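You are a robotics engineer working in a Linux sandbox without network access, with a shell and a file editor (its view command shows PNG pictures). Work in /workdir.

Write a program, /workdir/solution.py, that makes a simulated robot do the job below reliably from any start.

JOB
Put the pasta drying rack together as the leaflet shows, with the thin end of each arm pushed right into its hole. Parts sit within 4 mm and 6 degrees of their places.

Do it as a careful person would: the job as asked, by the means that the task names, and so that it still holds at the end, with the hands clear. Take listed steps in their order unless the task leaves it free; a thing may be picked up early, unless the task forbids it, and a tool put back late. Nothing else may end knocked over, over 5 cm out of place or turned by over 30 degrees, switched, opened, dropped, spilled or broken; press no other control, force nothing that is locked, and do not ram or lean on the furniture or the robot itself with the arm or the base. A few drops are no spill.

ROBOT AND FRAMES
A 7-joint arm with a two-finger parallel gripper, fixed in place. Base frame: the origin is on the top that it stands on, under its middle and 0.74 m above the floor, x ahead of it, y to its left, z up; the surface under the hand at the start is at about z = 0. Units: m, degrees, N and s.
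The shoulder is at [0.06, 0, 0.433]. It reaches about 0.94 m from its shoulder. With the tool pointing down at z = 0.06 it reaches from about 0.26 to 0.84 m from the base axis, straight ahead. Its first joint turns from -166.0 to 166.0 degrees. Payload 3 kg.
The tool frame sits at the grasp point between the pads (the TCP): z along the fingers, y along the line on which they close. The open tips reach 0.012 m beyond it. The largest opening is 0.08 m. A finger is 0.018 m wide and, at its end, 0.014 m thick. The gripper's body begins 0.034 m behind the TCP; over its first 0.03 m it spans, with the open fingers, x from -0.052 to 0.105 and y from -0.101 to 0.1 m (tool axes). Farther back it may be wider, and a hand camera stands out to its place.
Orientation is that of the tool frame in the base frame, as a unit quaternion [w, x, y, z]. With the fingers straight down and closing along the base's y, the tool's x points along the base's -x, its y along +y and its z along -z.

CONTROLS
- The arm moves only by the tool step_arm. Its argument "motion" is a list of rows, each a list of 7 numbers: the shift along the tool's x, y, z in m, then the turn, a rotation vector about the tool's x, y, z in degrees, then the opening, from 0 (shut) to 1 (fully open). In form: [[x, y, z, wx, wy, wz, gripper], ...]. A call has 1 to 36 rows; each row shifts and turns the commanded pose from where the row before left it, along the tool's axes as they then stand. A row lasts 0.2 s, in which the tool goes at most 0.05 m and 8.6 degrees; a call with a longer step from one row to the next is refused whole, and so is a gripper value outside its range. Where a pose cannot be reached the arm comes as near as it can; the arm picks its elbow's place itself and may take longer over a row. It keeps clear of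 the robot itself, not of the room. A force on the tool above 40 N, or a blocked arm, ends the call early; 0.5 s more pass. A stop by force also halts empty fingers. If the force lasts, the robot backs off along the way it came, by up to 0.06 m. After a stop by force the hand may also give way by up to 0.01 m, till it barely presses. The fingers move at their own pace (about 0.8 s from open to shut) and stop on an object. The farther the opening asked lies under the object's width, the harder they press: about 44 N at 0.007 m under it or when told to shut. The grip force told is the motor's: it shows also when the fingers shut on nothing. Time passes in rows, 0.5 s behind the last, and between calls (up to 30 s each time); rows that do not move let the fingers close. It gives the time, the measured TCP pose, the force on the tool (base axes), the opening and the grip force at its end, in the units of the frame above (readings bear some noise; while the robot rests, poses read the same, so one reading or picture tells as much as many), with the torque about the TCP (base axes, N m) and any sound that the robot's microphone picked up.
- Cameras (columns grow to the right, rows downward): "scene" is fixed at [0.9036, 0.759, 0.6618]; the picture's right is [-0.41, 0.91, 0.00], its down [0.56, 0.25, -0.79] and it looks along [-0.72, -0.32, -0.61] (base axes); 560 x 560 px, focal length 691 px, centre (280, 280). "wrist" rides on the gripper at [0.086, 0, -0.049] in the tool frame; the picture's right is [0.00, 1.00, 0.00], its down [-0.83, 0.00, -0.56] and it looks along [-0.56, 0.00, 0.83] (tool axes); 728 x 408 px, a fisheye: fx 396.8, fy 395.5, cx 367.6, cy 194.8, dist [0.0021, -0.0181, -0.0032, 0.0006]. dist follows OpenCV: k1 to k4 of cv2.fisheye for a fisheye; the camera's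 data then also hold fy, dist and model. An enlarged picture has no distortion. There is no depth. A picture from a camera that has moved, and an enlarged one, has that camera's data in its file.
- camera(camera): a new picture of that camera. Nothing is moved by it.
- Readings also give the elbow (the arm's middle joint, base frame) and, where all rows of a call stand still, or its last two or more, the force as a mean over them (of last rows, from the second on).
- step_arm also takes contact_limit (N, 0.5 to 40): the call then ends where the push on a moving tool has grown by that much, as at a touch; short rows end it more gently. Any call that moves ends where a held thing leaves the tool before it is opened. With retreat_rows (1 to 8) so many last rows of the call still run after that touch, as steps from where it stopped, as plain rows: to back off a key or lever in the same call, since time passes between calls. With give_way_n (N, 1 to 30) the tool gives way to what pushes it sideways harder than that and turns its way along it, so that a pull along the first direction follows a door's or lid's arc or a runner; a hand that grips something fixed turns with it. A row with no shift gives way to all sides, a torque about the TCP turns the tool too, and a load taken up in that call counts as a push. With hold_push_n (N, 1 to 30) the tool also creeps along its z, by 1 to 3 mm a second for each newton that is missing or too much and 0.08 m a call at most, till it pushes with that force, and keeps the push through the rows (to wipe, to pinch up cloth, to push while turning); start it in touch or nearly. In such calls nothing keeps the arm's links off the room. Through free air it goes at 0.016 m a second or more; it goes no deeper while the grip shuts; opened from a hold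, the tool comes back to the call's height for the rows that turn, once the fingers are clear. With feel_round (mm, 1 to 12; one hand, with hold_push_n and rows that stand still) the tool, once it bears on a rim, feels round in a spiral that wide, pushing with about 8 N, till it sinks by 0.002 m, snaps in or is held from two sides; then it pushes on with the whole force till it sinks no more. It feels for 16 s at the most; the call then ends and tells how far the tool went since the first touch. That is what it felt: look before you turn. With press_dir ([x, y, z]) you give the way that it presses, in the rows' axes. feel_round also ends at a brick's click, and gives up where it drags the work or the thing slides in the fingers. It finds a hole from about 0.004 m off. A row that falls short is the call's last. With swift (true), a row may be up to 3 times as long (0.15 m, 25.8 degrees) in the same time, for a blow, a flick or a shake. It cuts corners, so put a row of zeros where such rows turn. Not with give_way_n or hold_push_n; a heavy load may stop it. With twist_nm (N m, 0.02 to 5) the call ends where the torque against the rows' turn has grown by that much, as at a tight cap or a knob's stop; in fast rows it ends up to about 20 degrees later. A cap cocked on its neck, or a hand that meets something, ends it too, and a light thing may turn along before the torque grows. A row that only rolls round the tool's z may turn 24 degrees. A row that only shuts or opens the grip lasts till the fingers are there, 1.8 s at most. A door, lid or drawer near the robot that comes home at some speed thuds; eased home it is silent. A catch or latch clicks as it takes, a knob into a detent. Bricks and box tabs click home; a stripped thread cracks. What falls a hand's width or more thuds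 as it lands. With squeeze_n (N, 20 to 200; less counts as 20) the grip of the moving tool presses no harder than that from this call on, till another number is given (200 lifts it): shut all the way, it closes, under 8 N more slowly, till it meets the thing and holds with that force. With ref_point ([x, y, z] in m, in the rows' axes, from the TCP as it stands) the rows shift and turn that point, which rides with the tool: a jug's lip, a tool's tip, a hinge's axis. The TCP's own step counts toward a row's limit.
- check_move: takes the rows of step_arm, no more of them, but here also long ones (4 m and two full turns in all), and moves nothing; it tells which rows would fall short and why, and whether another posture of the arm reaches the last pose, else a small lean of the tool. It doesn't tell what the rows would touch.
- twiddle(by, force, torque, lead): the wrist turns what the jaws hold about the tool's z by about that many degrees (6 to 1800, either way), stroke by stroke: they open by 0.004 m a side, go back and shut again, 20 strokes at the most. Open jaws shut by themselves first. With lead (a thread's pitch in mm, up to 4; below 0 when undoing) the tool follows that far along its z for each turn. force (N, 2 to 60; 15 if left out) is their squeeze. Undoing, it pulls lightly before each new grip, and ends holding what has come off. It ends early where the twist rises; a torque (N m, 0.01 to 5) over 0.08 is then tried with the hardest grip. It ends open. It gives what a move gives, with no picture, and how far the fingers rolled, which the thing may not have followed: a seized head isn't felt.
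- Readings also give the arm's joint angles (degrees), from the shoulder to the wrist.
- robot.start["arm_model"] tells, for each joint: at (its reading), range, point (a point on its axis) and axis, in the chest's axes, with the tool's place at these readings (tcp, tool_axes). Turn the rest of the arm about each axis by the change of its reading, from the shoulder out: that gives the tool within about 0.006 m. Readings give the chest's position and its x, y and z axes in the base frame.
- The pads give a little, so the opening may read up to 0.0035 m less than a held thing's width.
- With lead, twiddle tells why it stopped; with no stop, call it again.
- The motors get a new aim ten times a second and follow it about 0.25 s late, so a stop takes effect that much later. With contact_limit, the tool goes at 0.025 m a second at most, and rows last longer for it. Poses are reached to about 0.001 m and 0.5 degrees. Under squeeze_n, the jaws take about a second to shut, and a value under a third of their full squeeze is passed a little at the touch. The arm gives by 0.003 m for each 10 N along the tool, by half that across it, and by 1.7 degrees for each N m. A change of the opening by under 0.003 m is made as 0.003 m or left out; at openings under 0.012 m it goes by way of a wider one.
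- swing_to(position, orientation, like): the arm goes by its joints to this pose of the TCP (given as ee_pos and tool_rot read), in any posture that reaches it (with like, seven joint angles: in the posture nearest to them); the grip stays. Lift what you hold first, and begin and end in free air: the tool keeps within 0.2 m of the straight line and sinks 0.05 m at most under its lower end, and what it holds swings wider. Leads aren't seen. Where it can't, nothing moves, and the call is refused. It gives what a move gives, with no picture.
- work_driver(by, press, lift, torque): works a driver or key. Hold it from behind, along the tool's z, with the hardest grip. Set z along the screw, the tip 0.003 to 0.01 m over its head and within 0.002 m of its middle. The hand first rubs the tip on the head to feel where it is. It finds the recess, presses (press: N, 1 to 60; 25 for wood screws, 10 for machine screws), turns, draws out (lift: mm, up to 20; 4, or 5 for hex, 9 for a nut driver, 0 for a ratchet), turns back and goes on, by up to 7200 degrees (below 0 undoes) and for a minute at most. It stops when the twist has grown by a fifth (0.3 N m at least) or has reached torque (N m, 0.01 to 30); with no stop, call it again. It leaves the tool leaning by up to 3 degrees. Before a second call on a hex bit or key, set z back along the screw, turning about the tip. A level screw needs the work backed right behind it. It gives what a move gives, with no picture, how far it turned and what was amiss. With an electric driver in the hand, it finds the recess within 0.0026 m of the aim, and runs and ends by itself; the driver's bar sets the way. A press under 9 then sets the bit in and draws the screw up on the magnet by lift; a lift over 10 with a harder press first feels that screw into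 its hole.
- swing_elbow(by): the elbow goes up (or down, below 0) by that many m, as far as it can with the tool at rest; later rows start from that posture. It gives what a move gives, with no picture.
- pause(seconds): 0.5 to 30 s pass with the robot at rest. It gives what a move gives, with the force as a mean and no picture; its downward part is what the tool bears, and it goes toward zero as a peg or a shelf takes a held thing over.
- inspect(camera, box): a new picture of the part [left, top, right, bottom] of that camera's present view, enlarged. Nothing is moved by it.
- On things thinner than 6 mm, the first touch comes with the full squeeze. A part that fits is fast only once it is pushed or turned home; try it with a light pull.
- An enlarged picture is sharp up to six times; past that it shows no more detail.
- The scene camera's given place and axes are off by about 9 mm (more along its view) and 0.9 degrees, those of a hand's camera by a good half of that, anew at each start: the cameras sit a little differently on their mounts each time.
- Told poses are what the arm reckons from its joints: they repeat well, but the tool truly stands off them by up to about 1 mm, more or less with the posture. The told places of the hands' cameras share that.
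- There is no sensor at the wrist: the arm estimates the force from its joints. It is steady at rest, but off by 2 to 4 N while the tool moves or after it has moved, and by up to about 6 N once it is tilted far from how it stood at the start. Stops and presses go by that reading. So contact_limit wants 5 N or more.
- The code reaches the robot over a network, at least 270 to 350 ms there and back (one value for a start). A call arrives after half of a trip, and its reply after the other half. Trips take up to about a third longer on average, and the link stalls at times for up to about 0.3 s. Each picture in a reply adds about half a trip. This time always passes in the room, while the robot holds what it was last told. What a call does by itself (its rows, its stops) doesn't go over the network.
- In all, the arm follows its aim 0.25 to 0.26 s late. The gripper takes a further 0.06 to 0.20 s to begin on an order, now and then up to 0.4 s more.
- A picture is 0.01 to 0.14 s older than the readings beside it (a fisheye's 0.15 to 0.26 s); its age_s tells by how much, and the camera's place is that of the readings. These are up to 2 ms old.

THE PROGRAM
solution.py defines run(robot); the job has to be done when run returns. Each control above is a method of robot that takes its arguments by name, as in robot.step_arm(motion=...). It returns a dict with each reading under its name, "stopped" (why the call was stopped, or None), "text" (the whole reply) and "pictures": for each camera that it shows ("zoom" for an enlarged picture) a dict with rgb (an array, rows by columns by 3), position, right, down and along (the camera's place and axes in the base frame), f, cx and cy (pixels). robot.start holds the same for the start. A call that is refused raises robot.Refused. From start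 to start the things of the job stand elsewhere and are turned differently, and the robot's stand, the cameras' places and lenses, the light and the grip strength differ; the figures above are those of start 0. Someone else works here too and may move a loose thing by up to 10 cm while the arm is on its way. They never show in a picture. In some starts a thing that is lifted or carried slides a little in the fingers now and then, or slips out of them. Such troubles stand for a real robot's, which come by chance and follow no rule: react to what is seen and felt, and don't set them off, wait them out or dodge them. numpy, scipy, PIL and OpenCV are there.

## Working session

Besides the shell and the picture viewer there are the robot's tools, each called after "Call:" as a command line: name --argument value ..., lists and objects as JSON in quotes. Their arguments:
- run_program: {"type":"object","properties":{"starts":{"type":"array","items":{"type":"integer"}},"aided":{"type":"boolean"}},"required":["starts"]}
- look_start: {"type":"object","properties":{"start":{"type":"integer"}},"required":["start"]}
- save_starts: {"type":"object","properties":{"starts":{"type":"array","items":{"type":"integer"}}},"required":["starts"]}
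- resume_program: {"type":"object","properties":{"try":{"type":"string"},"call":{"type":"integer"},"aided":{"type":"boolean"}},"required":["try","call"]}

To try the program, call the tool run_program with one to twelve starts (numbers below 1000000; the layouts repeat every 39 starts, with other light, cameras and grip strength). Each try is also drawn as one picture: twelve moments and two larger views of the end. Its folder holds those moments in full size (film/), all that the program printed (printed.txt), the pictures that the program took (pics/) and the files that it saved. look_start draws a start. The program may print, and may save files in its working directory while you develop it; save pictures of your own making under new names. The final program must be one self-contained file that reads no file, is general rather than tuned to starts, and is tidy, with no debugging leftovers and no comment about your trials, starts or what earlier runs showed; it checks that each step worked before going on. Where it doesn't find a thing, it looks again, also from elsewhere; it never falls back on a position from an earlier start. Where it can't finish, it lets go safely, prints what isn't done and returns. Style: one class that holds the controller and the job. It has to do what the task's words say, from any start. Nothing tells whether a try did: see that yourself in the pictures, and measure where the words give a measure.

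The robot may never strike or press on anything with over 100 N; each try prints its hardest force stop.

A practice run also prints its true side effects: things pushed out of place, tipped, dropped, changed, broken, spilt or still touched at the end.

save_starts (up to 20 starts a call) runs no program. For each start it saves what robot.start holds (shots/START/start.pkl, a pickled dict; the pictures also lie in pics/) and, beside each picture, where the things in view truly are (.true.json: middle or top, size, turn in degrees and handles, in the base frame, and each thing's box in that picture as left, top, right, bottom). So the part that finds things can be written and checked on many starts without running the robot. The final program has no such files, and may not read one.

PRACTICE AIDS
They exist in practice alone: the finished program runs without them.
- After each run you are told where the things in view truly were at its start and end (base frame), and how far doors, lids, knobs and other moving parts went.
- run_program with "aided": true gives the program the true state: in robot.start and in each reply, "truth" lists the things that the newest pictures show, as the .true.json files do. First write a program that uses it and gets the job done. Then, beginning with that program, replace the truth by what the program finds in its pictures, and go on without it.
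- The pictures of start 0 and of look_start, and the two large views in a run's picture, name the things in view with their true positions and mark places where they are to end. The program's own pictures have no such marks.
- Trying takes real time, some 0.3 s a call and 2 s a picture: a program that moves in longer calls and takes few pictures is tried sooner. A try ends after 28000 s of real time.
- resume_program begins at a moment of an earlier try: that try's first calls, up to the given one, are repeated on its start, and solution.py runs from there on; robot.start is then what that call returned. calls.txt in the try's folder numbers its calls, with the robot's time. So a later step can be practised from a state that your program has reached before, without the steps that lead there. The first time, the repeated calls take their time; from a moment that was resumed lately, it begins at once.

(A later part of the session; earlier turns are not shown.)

View /workdir/runs/063_start235/film.png

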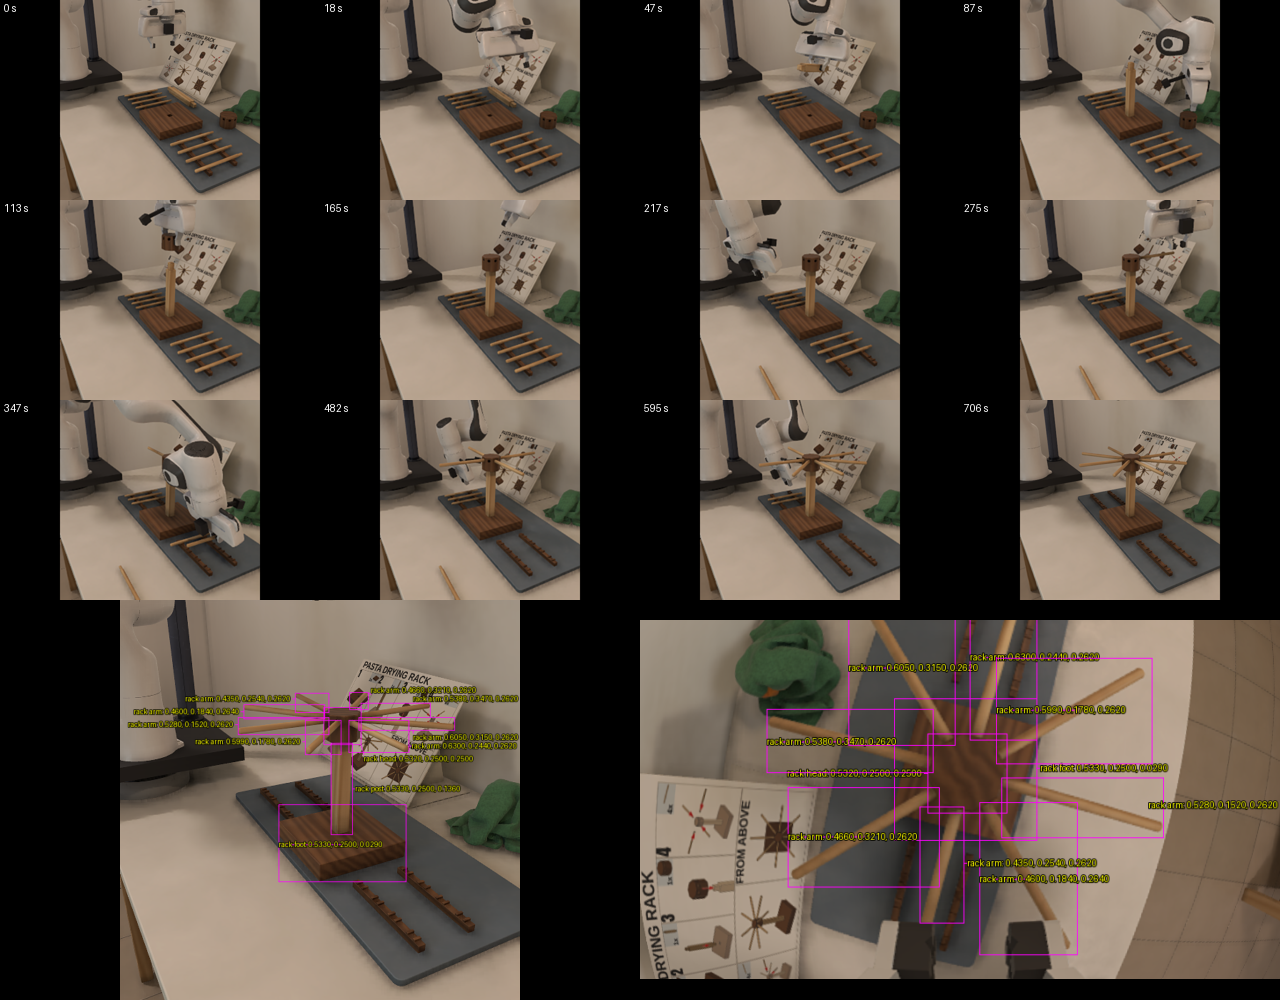

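View /workdir/runs/063_start240/film.png

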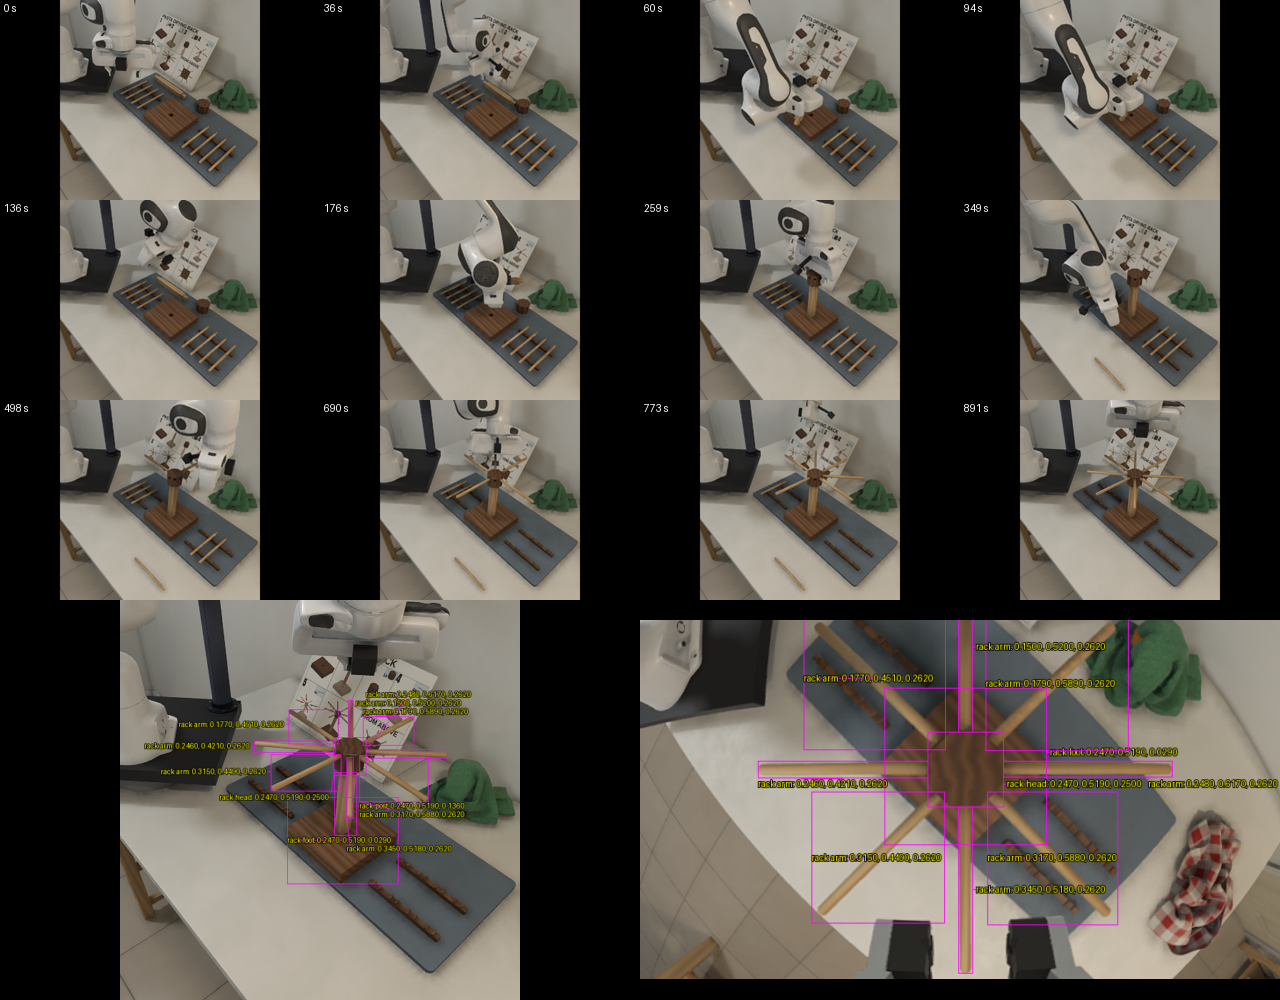

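```bash
cd /workdir && ls runs/063_start235/film runs/063_start240/film; ls runs/063_start235/pics | tail -8; ls runs/063_start240/pics | head -40; sed -n 60,125p runs/063_start240/calls.txt | tr '\n' ';'
```

```text
runs/063_start235/film:
00_0s.png
01_18s.png
02_47s.png
03_87s.png
04_113s.png
05_165s.png
06_217s.png
07_275s.png
08_347s.png
09_482s.png
10_595s.png
11_706s.png

runs/063_start240/film:
00_0s.png
01_36s.png
02_60s.png
03_94s.png
04_136s.png
05_176s.png
06_259s.png
07_349s.png
08_498s.png
09_690s.png
10_773s.png
11_891s.png
321_zoom.json
321_zoom.png
323_zoom.json
323_zoom.png
327_zoom.json
327_zoom.png
331_zoom.json
331_zoom.png
000_scene.json
000_scene.png
000_wrist.json
000_wrist.png
001_scene.json
001_scene.png
006_wrist.json
006_wrist.png
010_wrist.json
010_wrist.png
014_wrist.json
014_wrist.png
019_wrist.json
019_wrist.png
029_wrist.json
029_wrist.png
034_zoom.json
034_zoom.png
085_wrist.json
085_wrist.png
096_wrist.json
096_wrist.png
100_wrist.json
100_wrist.png
104_wrist.json
104_wrist.png
107_zoom.json
107_zoom.png
112_wrist.json
112_wrist.png
120_wrist.json
120_wrist.png
125_zoom.json
125_zoom.png
151_zoom.json
151_zoom.png
155_wrist.json
155_wrist.png
164_wrist.json
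164_wrist.png
60 105.3 s step_arm;61 107.0 s step_arm;62 108.2 s step_arm;63 110.0 s step_arm;64 112.4 s swing_to;65 114.6 s swing_to;66 115.9 s pause;67 116.2 s camera;68 119.4 s step_arm;69 122.3 s step_arm;70 123.6 s step_arm;71 125.0 s step_arm;72 126.8 s step_arm;73 128.4 s step_arm;74 131.6 s swing_to;75 132.9 s pause;76 133.2 s camera;77 136.1 s swing_to;78 137.4 s pause;79 137.7 s camera;80 142.1 s swing_to;81 143.4 s pause;82 143.7 s camera;83 147.8 s swing_to;84 149.1 s pause;85 149.3 s inspect;86 154.1 s step_arm;87 156.9 s swing_to;88 158.2 s pause;89 158.5 s camera;90 160.0 s step_arm;91 164.8 s step_arm;92 166.4 s step_arm;93 168.2 s step_arm;94 170.8 s swing_to;95 172.2 s pause;96 172.5 s camera;97 175.8 s swing_to;98 178.9 s swing_to;99 180.2 s pause;100 180.5 s inspect;101 182.3 s step_arm;102 188.3 s step_arm;103 189.8 s step_arm;104 191.2 s step_arm;105 194.1 s step_arm;106 195.4 s step_arm;107 196.7 s step_arm;108 199.6 s step_arm;109 201.0 s step_arm;110 202.2 s step_arm;111 204.9 s step_arm;112 206.3 s step_arm;113 207.5 s step_arm;114 212.7 s step_arm;115 213.8 s step_arm;116 215.6 s step_arm;117 217.4 s step_arm;118 220.6 s swing_to;119 223.0 s swing_to;120 226.1 s swing_to;121 227.4 s pause;122 227.7 s inspect;123 231.0 s step_arm;124 233.5 s swing_to;125 234.8 s pause;
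```

```bash
cd /workdir && cat src/g_job.py
```

```text
    # ---- The post and the head ----

    def press_on(self, seat, pokes):
        """Lowers the held part onto its seat, trying at each of the offsets. Returns whether it came to bear there."""
        for x, y in pokes:
            target = self.carrying(seat @ shift(x, y, 0))
            self.glide(shift(0.036 * Z) @ target, 0.01)
            self.glide(shift(-0.012 * Z) @ target, 0.002, contact_limit=9)
            if -0.009 < self.tool[2, 3] - target[2, 3] < 0.011:
                self.glide(shift(Z * (self.tool[2, 3] - self.aim[2, 3])) @ self.aim, 0.002)
                return True
            self.glide(shift(0.036 * Z) @ target, 0.01)
        self.glide(shift(0.07 * Z) @ target, 0.01)
        return False

    def over_seat(self, seats):
        """Carries the held part over the handiest of several equal seats, and returns that."""
        strokes = [[shift(rise * Z) @ self.carrying(seat) for rise in (0.075, 0.035, 0)] for seat in seats]
        number = self.go(strokes, [0] * len(seats), opening=OPENINGS[self.held[0]])
        if number is None:
            raise RuntimeError(f"The {self.held[0]} can't be brought to its place.")
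        return seats[number]

    def centre_camera(self):
        """The pads centre what they hold, so an offset that shows there is the camera's. Far views stay as they are."""
        aside = 1.25 * self.held[1][1, 3]
        self.mount = self.mount @ nudge([-aside, 0, 0, 0, aside / 0.35, 0])

    def feel_end(self, seat):
        """Touches the foot beside its socket to learn where the held post ends, which the camera can't see."""
        target = self.carrying(shift(Z * TENON) @ seat @ shift(0.02, 0, 0))
        self.glide(shift(0.03 * Z) @ target, 0.01)
        if self.glide(shift(-0.035 * Z) @ target, 0.002, contact_limit=9):
            raise RuntimeError("The post doesn't reach down to the foot.")
        self.held = 'post', self.held[1] @ shift(Z * (self.tool[2, 3] - target[2, 3]))
        self.glide(shift(0.012 * Z) @ self.aim, 0.006)

    def mount_post(self):
        """Step 2: the post goes into the foot."""
        foot, taken = self.parts['foot'], self.held
        if self.view(middle_of('foot', foot), 0.28, 0):
            picture = self.picture()
            self.check_load(picture)
            self.centre_camera()
            self.held = taken
            foot, support = self.fit_lying('foot', [foot], [picture], 0.003)
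            if support < 0.6:
                raise RuntimeError("The foot isn't where it was.")
            self.parts['foot'] = foot
        seat = self.over_seat([self.home('post') @ turn(Z, 90 * k) @ turn(X, 180) for k in range(4)])
        self.check_load(self.zoom(apply(self.tool @ self.held[1], [-0.02 * Z, 0.07 * Z]), 0.02))
        slid = np.linalg.norm(apply(self.held[1], POST_REACH * Z) - apply(taken[1], POST_REACH * Z)) > 0.004
        self.held = ('post', self.squared(*self.held)) if slid else taken
        self.feel_end(seat)
        if not self.press_on(seat, POKES):
            raise RuntimeError("The post didn't go into the foot.")
        self.leave_on_rack()

    def leave_on_rack(self):
        """Lets go of the post or the head and looks whether it stays."""
        kind = self.held[0]
        self.fixed.add(kind)
        self.parts[kind] = self.home(kind)
        self.let_go(self.aim @ shift(-0.055 * Z))
        self.check_rack()
        if kind not in self.fixed:
            raise RuntimeError(f"The {kind} didn't stay in its place.")

    def mount_head(self):
        """Step 3: the head goes onto the post. Its square socket fits one way in two."""
        for pokes, twist in itertools.product((POKES[:1], POKES[:5]), (0, 45)):
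            seat = self.over_seat([self.home('head') @ turn(Z, 90 * k + twist) for k in range(4)])
            picture = self.picture()
            self.check_load(picture)
            post, support = self.measure_post(picture)
            if support < 0.5:
                raise RuntimeError("The post isn't where it was.")
            lean = apply(post, Z * POST_REACH) - apply(self.home('post'), Z * POST_REACH)
            if self.press_on(shift(lean * [1, 1, 0]) @ seat, pokes):
                self.leave_on_rack()
                return
        raise RuntimeError("The head didn't go onto the post.")

    # ---- The arms ----

    @staticmethod
    def open_holes(filled):
        """Steps 4 and 5: the holes square to the foot's sides come before the diagonal ones."""
        return [hole for hole in range(0, 8, 2) if hole not in filled] or [h for h in range(8) if h not in filled]

    def follow_head(self, picture, hole=None):
        """Measures where the head now leans to."""
        head, support = self.measure_head(picture, hole)
        if support < 0.6:
            raise RuntimeError("The head isn't where it was.")
        self.parts['head'] = head

    def face_picture(self, hole):
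        return self.zoom(apply(self.seat(hole), [(0, 0.024, -0.035), (0, -0.024, -0.035), (0.01, 0, 0.01)]), 0.003)

    def insertion(self, hole, roll, grip):
        """The tool's poses as an arm's tip is over the head, back, before the hole, just in, further and past home."""
        stages = (0.042, 0.03), (-0.01, 0.03), (-0.007, 0), (0.007, 0), (0.011, 0), (PIN + 0.007, 0)
        return [shift(rise * Z) @ self.seat(hole, ENTRY_SLOPE, PIN - depth) @ turn(Z, roll) @ np.linalg.inv(grip)
                for depth, rise in stages]

    def mount_arm(self):
        """The held arm goes into a hole, unless it has swung in the fingers so that another way is needed."""
        options, grip = list(itertools.product(self.open_holes(self.filled), ROLLS)), self.held[1]
        number = self.go([self.insertion(hole, roll, grip) for hole, roll in options],
                         [abs(roll) / 25 + 10 * (hole != self.next_hole) for hole, roll in options],
                         opening=OPENINGS['arm'], loaded=3)
        if number is None:
            self.next_hole = None
            return
        hole, roll = options[number]
        for rise in (0, -0.001, 0.001):
            picture = self.zoom(np.vstack([apply(self.parts['head'], SHAPES['head'][0]), self.tool[:3, 3]]), 0.006)
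            if not self.measure_load(picture) or self.held[1][2, 2] < -0.5:
                self.held = 'hanging arm', np.eye(4)
                self.glide(self.insertion(hole, roll, grip)[1])
                raise RuntimeError('The arm has swung down in the fingers.')
            if gap(grip, self.held[1])[1] > 6:
                return
            self.follow_head(picture)
            if self.enter(hole, roll, rise):
                self.push_home(hole)
                return
        raise RuntimeError("The arm didn't find its hole.")

    def eased(self, target, rise):
        """Poses that go to the target and there ease the held arm up and down, so that its pin doesn't bind."""
        return between(self.aim, target, 0.002, 1) + [shift(rise * share * Z) @ target
                                                     for share in (0.5, 1, 1, 0.5, 0, -0.5, -1, -1, -0.5, 0)]

    def pin_depth(self, hole):
        """How far the held arm's pin is in a hole, wherever it has pushed the head; 0 if that doesn't show."""
        head, support = self.measure_head(self.face_picture(hole), hole)
        seat = head @ np.linalg.inv(self.parts['head']) @ self.seat(hole)
        return (np.linalg.inv(seat) @ self.tool @ self.held[1])[2, 3] + PIN if support > 0.6 else 0

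    def enter(self, hole, roll, rise):
        """From over the head, sets the held arm's pin in a hole. Returns whether it went in, and else goes back.

        A pin that rests on the rim tips the post through its play, and the hole rises with that. A pin
        that the head follows on the way back is in after all.
        """
        over, back, before, just_in, further, _ = shift(rise * Z) @ self.insertion(hole, roll, self.held[1])
        self.run_rows(between(self.aim, back, 0.015, 4) + between(back, before, 0.01, 4) + [before])
        for target, enough in ((just_in, 0.0035), (shift(0.0015 * Z) @ further, 0.0035), (before, 0.001)):
            self.run_rows(self.eased(target, 0.0015), contact_limit=9)
            if self.pin_depth(hole) > enough:
                return True
        self.run_rows(between(self.aim, back, 0.01, 4) + between(back, over, 0.015, 4) + [over])
        return False

    def twist(self):
        """How far the head is turned in its play."""
        return heading((np.linalg.inv(self.home('head')) @ self.parts['head'])[:3, 0])

    def push_home(self, hole):
        """Pushes the held arm in till the post has given all it can, eases the post back, lets go and looks."""
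        head = self.parts['head']
        untwist = head @ turn(Z, np.clip(-self.twist(), -2.5, 2.5)) @ np.linalg.inv(head)
        seat = untwist @ self.seat(hole, ENTRY_SLOPE)
        inward = unit(seat[:3, 2] * [1, 1, 0])
        pivot = apply(self.parts['foot'], Z * FOOT_HEIGHT) + POST_HALF * inward
        lean = np.degrees((head - self.home('head'))[:3, 3] @ inward / (head[2, 3] - pivot[2]))
        home = self.carrying(axes(seat[:3, 3], (self.tool @ self.held[1])[:3, 0], seat[:3, 2]))

        def leaning(angle):
            tilt = turn(np.cross(Z, inward), angle - np.clip(lean - 0.5, 0, 1))
            return shift(pivot) @ tilt @ shift(-pivot) @ home

        for angle, rise in ((1.3, 0.001), (1.9, 0.0015), (2.3, 0.002)):
            self.run_rows(self.eased(leaning(angle), rise), contact_limit=9)
            if self.pin_depth(hole) > PIN - SEATED:
                self.glide(leaning(0.6), 0.001)
                break
        away = self.aim @ shift(-0.035 * Z)
        overhang = ((away @ self.wrist @ self.mount)[:3, 3] - seat[:3, 3]) @ inward + PIN
        self.let_go(shift(-inward * np.clip(overhang - 0.006, 0, 0.025)) @ away)
        self.filled.add(hole)
        picture = self.face_picture(hole)
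        self.follow_head(picture, hole)
        seen, support = self.measure_arm(picture, hole)
        if support < 0.6:
            raise RuntimeError("The arm didn't stay in its hole.")
        self.seating[hole] = seen

    def push_again(self, hole):
        """Takes hold of an arm that stands out of its hole or points aside, and pushes it home."""
        out, yaw = self.seating.pop(hole)
        arm, loose_arms = self.seat(hole, -SAG * out, out) @ swivel(yaw), self.loose_arms
        self.filled.remove(hole)
        self.move_part('arm', None, arm)
        try:
            self.take_hold('arm', arm, self.grips('arm'), in_hole=True)
        finally:
            self.loose_arms = loose_arms  # lifting this arm as a loose one would pull the head off
            if not self.held:
                self.filled.add(hole)
        if not self.held:
            raise RuntimeError("An arm on the rack couldn't be gripped.")
        self.push_home(hole)

    def onward_costs(self, grips, strokes):
        """For each of several strokes of an arm, how awkward it is with each of the grips."""
        held = np.array([self.squared('arm', np.linalg.inv(on)) for _, on, _ in grips])
        _, samples, groups = np.unique(held[:, 0].round(2), True, True, axis=0)
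        costs = np.full((len(strokes), len(samples)), np.inf)
        strokes = [stroke @ grip for stroke in np.array(strokes) for grip in np.linalg.inv(held[samples])]
        for number, _, cost in self.choose(strokes, [0] * len(strokes), OPENINGS['arm'], loaded=0)[::-1]:
            costs.flat[number] = cost
        return costs[:, groups]

    def hole_costs(self, grips):
        """For each empty hole, how awkward it is to put an arm in with each of the grips."""
        filled, costs = self.filled, {}
        for hole in set(range(8)) - filled:
            self.filled = filled | {0, 2, 4, 6} if hole % 2 else filled
            by_roll = self.onward_costs(grips, [self.insertion(hole, roll, np.eye(4)) for roll in ROLLS])
            costs[hole] = (by_roll + np.abs(ROLLS)[:, None] / 25).min(0)
        self.filled = filled
        return costs

    def ways_to_take(self, arms, grips):
        """For each lying arm the grips that reach it: their numbers and costs, and which holes' arms bar them."""
        strokes = np.array([[arm @ above, arm @ on] for arm in arms for above, on, _ in grips])
        ranked = self.choose(strokes, [cost for *_, cost in grips] * len(arms), OPENINGS['arm'], 0.0015, loaded=0)
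        if not ranked:
            return [(np.zeros(0, int), np.zeros(0), np.zeros((0, 8), bool))] * len(arms)
        numbers, first, costs = map(np.array, zip(*ranked))
        postures = np.vstack([first, self.solve(strokes[numbers, 1], first, 6, 0.05)[0]])
        room = [self.clearance(postures, OPENINGS['arm'], False, self.boxes([('arm', self.seat(hole))]))
                for hole in range(8)]
        barred = np.reshape(room, (8, 2, -1)).min(1).T < 0.014
        which, numbers = np.divmod(numbers, len(grips))
        return [(numbers[which == k], costs[which == k], barred[which == k]) for k in range(len(arms))]

    def schedule(self, grips, hole_costs):
        """Orders the loose arms and the holes so that the rack bars the way to as few arms as can be.

        Returns (arm, hole, whether the arm has first to be laid elsewhere) for each.
        """
        ways = [self.ways_to_take([arm], grips)[0] for arm in self.loose_arms]

        @functools.cache
        def step_cost(arm, hole, filled):
            numbers, costs, barred = ways[arm]
            costs = (costs + hole_costs[hole][numbers])[~barred[:, list(filled)].any(1)]
            return costs.min(initial=RELAY_COST)

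        @functools.cache
        def best(arms, filled):
            plans = []
            for arm, hole in itertools.product(arms, self.open_holes(filled)):
                cost, (rest_cost, rest) = step_cost(arm, hole, filled), best(arms - {arm}, filled | {hole})
                plans.append((cost + rest_cost, [(arm, hole, cost == RELAY_COST)] + rest))
            return min(plans, default=(0, []))

        plan = best(frozenset(range(len(ways))), frozenset(self.filled))[1]
        return [(self.loose_arms[arm], hole, barred) for arm, hole, barred in plan]

    def fetch_arm(self):
        """Picks up the next arm, or first one that couldn't be taken in its turn and has to be laid elsewhere."""
        def pick(arm, grips, onward):
            grips = [(above, on, cost + more) for (above, on, cost), more in zip(grips, onward) if more < np.inf]
            return grips and self.pick('arm', arm, grips)

        grips, any_grips = self.grips('arm'), self.grips('arm', any_way=True)
        hole_costs = self.hole_costs(grips)
        plan = self.schedule(grips, hole_costs)
        self.next_hole = None
        barred = [arm for arm, _, relay in plan if relay]
        spots = self.free_spots() if barred else []
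        if spots:
            strokes = [[shift(rise * Z) @ spot for rise in (0.05, 0.008)] for spot, _ in spots]
            costs = (self.onward_costs(any_grips, strokes) + [[cost] for _, cost in spots]).min(0)
            if any(pick(arm, any_grips, costs) for arm in barred):
                return
            if self.shoves < 2 and any(self.shove('arm', arm) for arm in barred):
                return
        for arm, hole, _ in plan:
            self.next_hole = hole if hole in self.open_holes(self.filled) else plan[0][1]
            if pick(arm, grips, hole_costs[self.next_hole]):
                return
        if not any(self.shove('arm', arm) for arm in barred):
            raise RuntimeError('No loose arm can be taken.')

    # ---- The job ----

    def advance(self):
        """Does the next piece of the job."""
        if self.stale and not (self.held and self.held[0] != 'arm'):
            self.take_stock()
        if self.held and (self.stale or self.misfits > 2 or not self.mountable()):
            self.set_aside()
        elif self.held:
            self.misfits += 1
            {'post': self.mount_post, 'head': self.mount_head, 'arm': self.mount_arm}[self.held[0]]()
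        elif 'head' not in self.fixed:
            kind = 'head' if 'post' in self.fixed else 'post'
            place = self.parts.get(kind)
            if place is None or not (self.pick(kind, place, self.grips(kind)) or self.shove(kind, place)):
                raise RuntimeError(f"The {kind} can't be taken.")
        elif self.unseated():
            self.push_again(self.unseated()[0])
        elif len(self.filled) in STRAIGHT and len(self.filled) != self.reviewed:
            self.review()
        else:
            self.fetch_arm()

    def unseated(self):
        return [hole for hole, (out, _) in self.seating.items() if out > SEATED]

    def review(self):
        """Looks the rack over at the end of steps 4 and 5, and straightens the arm that has crept farthest."""
        count = len(self.filled)
        self.check_rack()
        if len(self.filled) != count:
            raise RuntimeError("The rack doesn't hold the arms that were put in.")
        if self.unseated():
            return
        aside, hole = max((max(abs(yaw), abs(0.8 * yaw + self.twist())), hole)
                          for hole, (_, yaw) in self.seating.items())
        if aside < STRAIGHT[count] or self.straightened == 5:
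            self.reviewed, self.straightened = count, 0
        else:
            self.straightened += 1
            self.push_again(hole)

    def mountable(self):
        """Whether the held part is the one that is due, and held so that it can go in."""
        kind, grip = self.held
        if kind == 'arm':
            return 'head' in self.fixed and self.next_hole is not None and np.linalg.norm(grip[:3, 3]) > 0.03
        return kind == 'post' or 'post' in self.fixed

    def give_up(self):
        """Lays down what is held, draws back and tells what is left to do."""
        with contextlib.suppress(*self.setbacks):
            if self.held:
                self.set_aside()
            if self.board is not None:
                self.view(self.board[:3, 3], 0.5, 0)
        with contextlib.suppress(*self.setbacks):
            if self.held:
                self.glide(shift(-self.aim[2, 3] * Z) @ self.aim, 0.005, contact_limit=6)
                self.let_go(self.aim @ shift(-0.05 * Z))
        left = [f'the {kind} is not in place' for kind in ('post', 'head') if kind not in self.fixed]
        seated = len(self.seating) - len(self.unseated())
        print('Not done:', ', '.join(left + [f'arms seen right in their holes: {seated} of 8']) + '.')

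    def build(self):
        """Works on till the rack is complete or many tries in a row have brought it no further."""
        furthest = tries = 0
        while self.reviewed < 8 and tries < 40:
            try:
                self.advance()
                tries += 1
            except self.setbacks as setback:
                print(setback)
                self.stale = True
                tries += 3
            if len(self.fixed) + len(self.filled) > furthest:
                furthest, tries = len(self.fixed) + len(self.filled), 0
        if self.reviewed < 8:
            self.give_up()
        else:
            self.glide(shift(0.08 * Z) @ self.aim)
            print('The rack is put together.')


def run(robot):
    RackBuilder(robot).build()
```

```bash
cd /workdir && ls runs/063_start235/pics/*.png | tail -12 && python - <<'E'
import cv2,glob,numpy as np
fs=sorted(glob.glob('runs/063_start235/pics/*.png'))[-9:]
ims=[]
for f in fs:
    im=cv2.imread(f); s=min(500/im.shape[1],380/im.shape[0]); im=cv2.resize(im,None,fx=s,fy=s)
    c=np.zeros((380,500,3),np.uint8); c[:im.shape[0],:im.shape[1]]=im; cv2.putText(c,f.split('/')[-1],(4,16),0,0.5,(0,255,255),1); ims.append(c)
cv2.imwrite('/tmp/m235.png',np.vstack([np.hstack(ims[i:i+3]) for i in (0,3,6)]))
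im=cv2.imread('runs/063_start235/film.png')[840:990,980:1130]
a=cv2.resize(im,None,fx=4,fy=4,interpolation=cv2.INTER_CUBIC)
b=cv2.imread('runs/063_start235/film/11_706s.png'); print(b.shape)
b=cv2.resize(b[110:230,130:330],None,fx=5,fy=5,interpolation=cv2.INTER_CUBIC)
cv2.imwrite('/tmp/e235.png',np.hstack([a,b]))
fs=['029_wrist','034_zoom','085_wrist','096_wrist','107_zoom','120_wrist','125_zoom','151_zoom','019_wrist']
ims=[]
for f in fs:
    im=cv2.imread(f'runs/063_start240/pics/{f}.png'); s=min(500/im.shape[1],380/im.shape[0]); im=cv2.resize(im,None,fx=s,fy=s)
    c=np.zeros((380,500,3),np.uint8); c[:im.shape[0],:im.shape[1]]=im; cv2.putText(c,f,(4,16),0,0.5,(0,255,255),1); ims.append(c)
cv2.imwrite('/tmp/m240.png',np.vstack([np.hstack(ims[i:i+3]) for i in (0,3,6)]))
E
```

```text
runs/063_start235/pics/278_zoom.png
runs/063_start235/pics/282_wrist.png
runs/063_start235/pics/292_zoom.png
runs/063_start235/pics/295_zoom.png
runs/063_start235/pics/298_zoom.png
runs/063_start235/pics/302_zoom.png
runs/063_start235/pics/307_wrist.png
runs/063_start235/pics/318_zoom.png
runs/063_start235/pics/321_zoom.png
runs/063_start235/pics/323_zoom.png
runs/063_start235/pics/327_zoom.png
runs/063_start235/pics/331_zoom.png
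(400, 640, 3)
```

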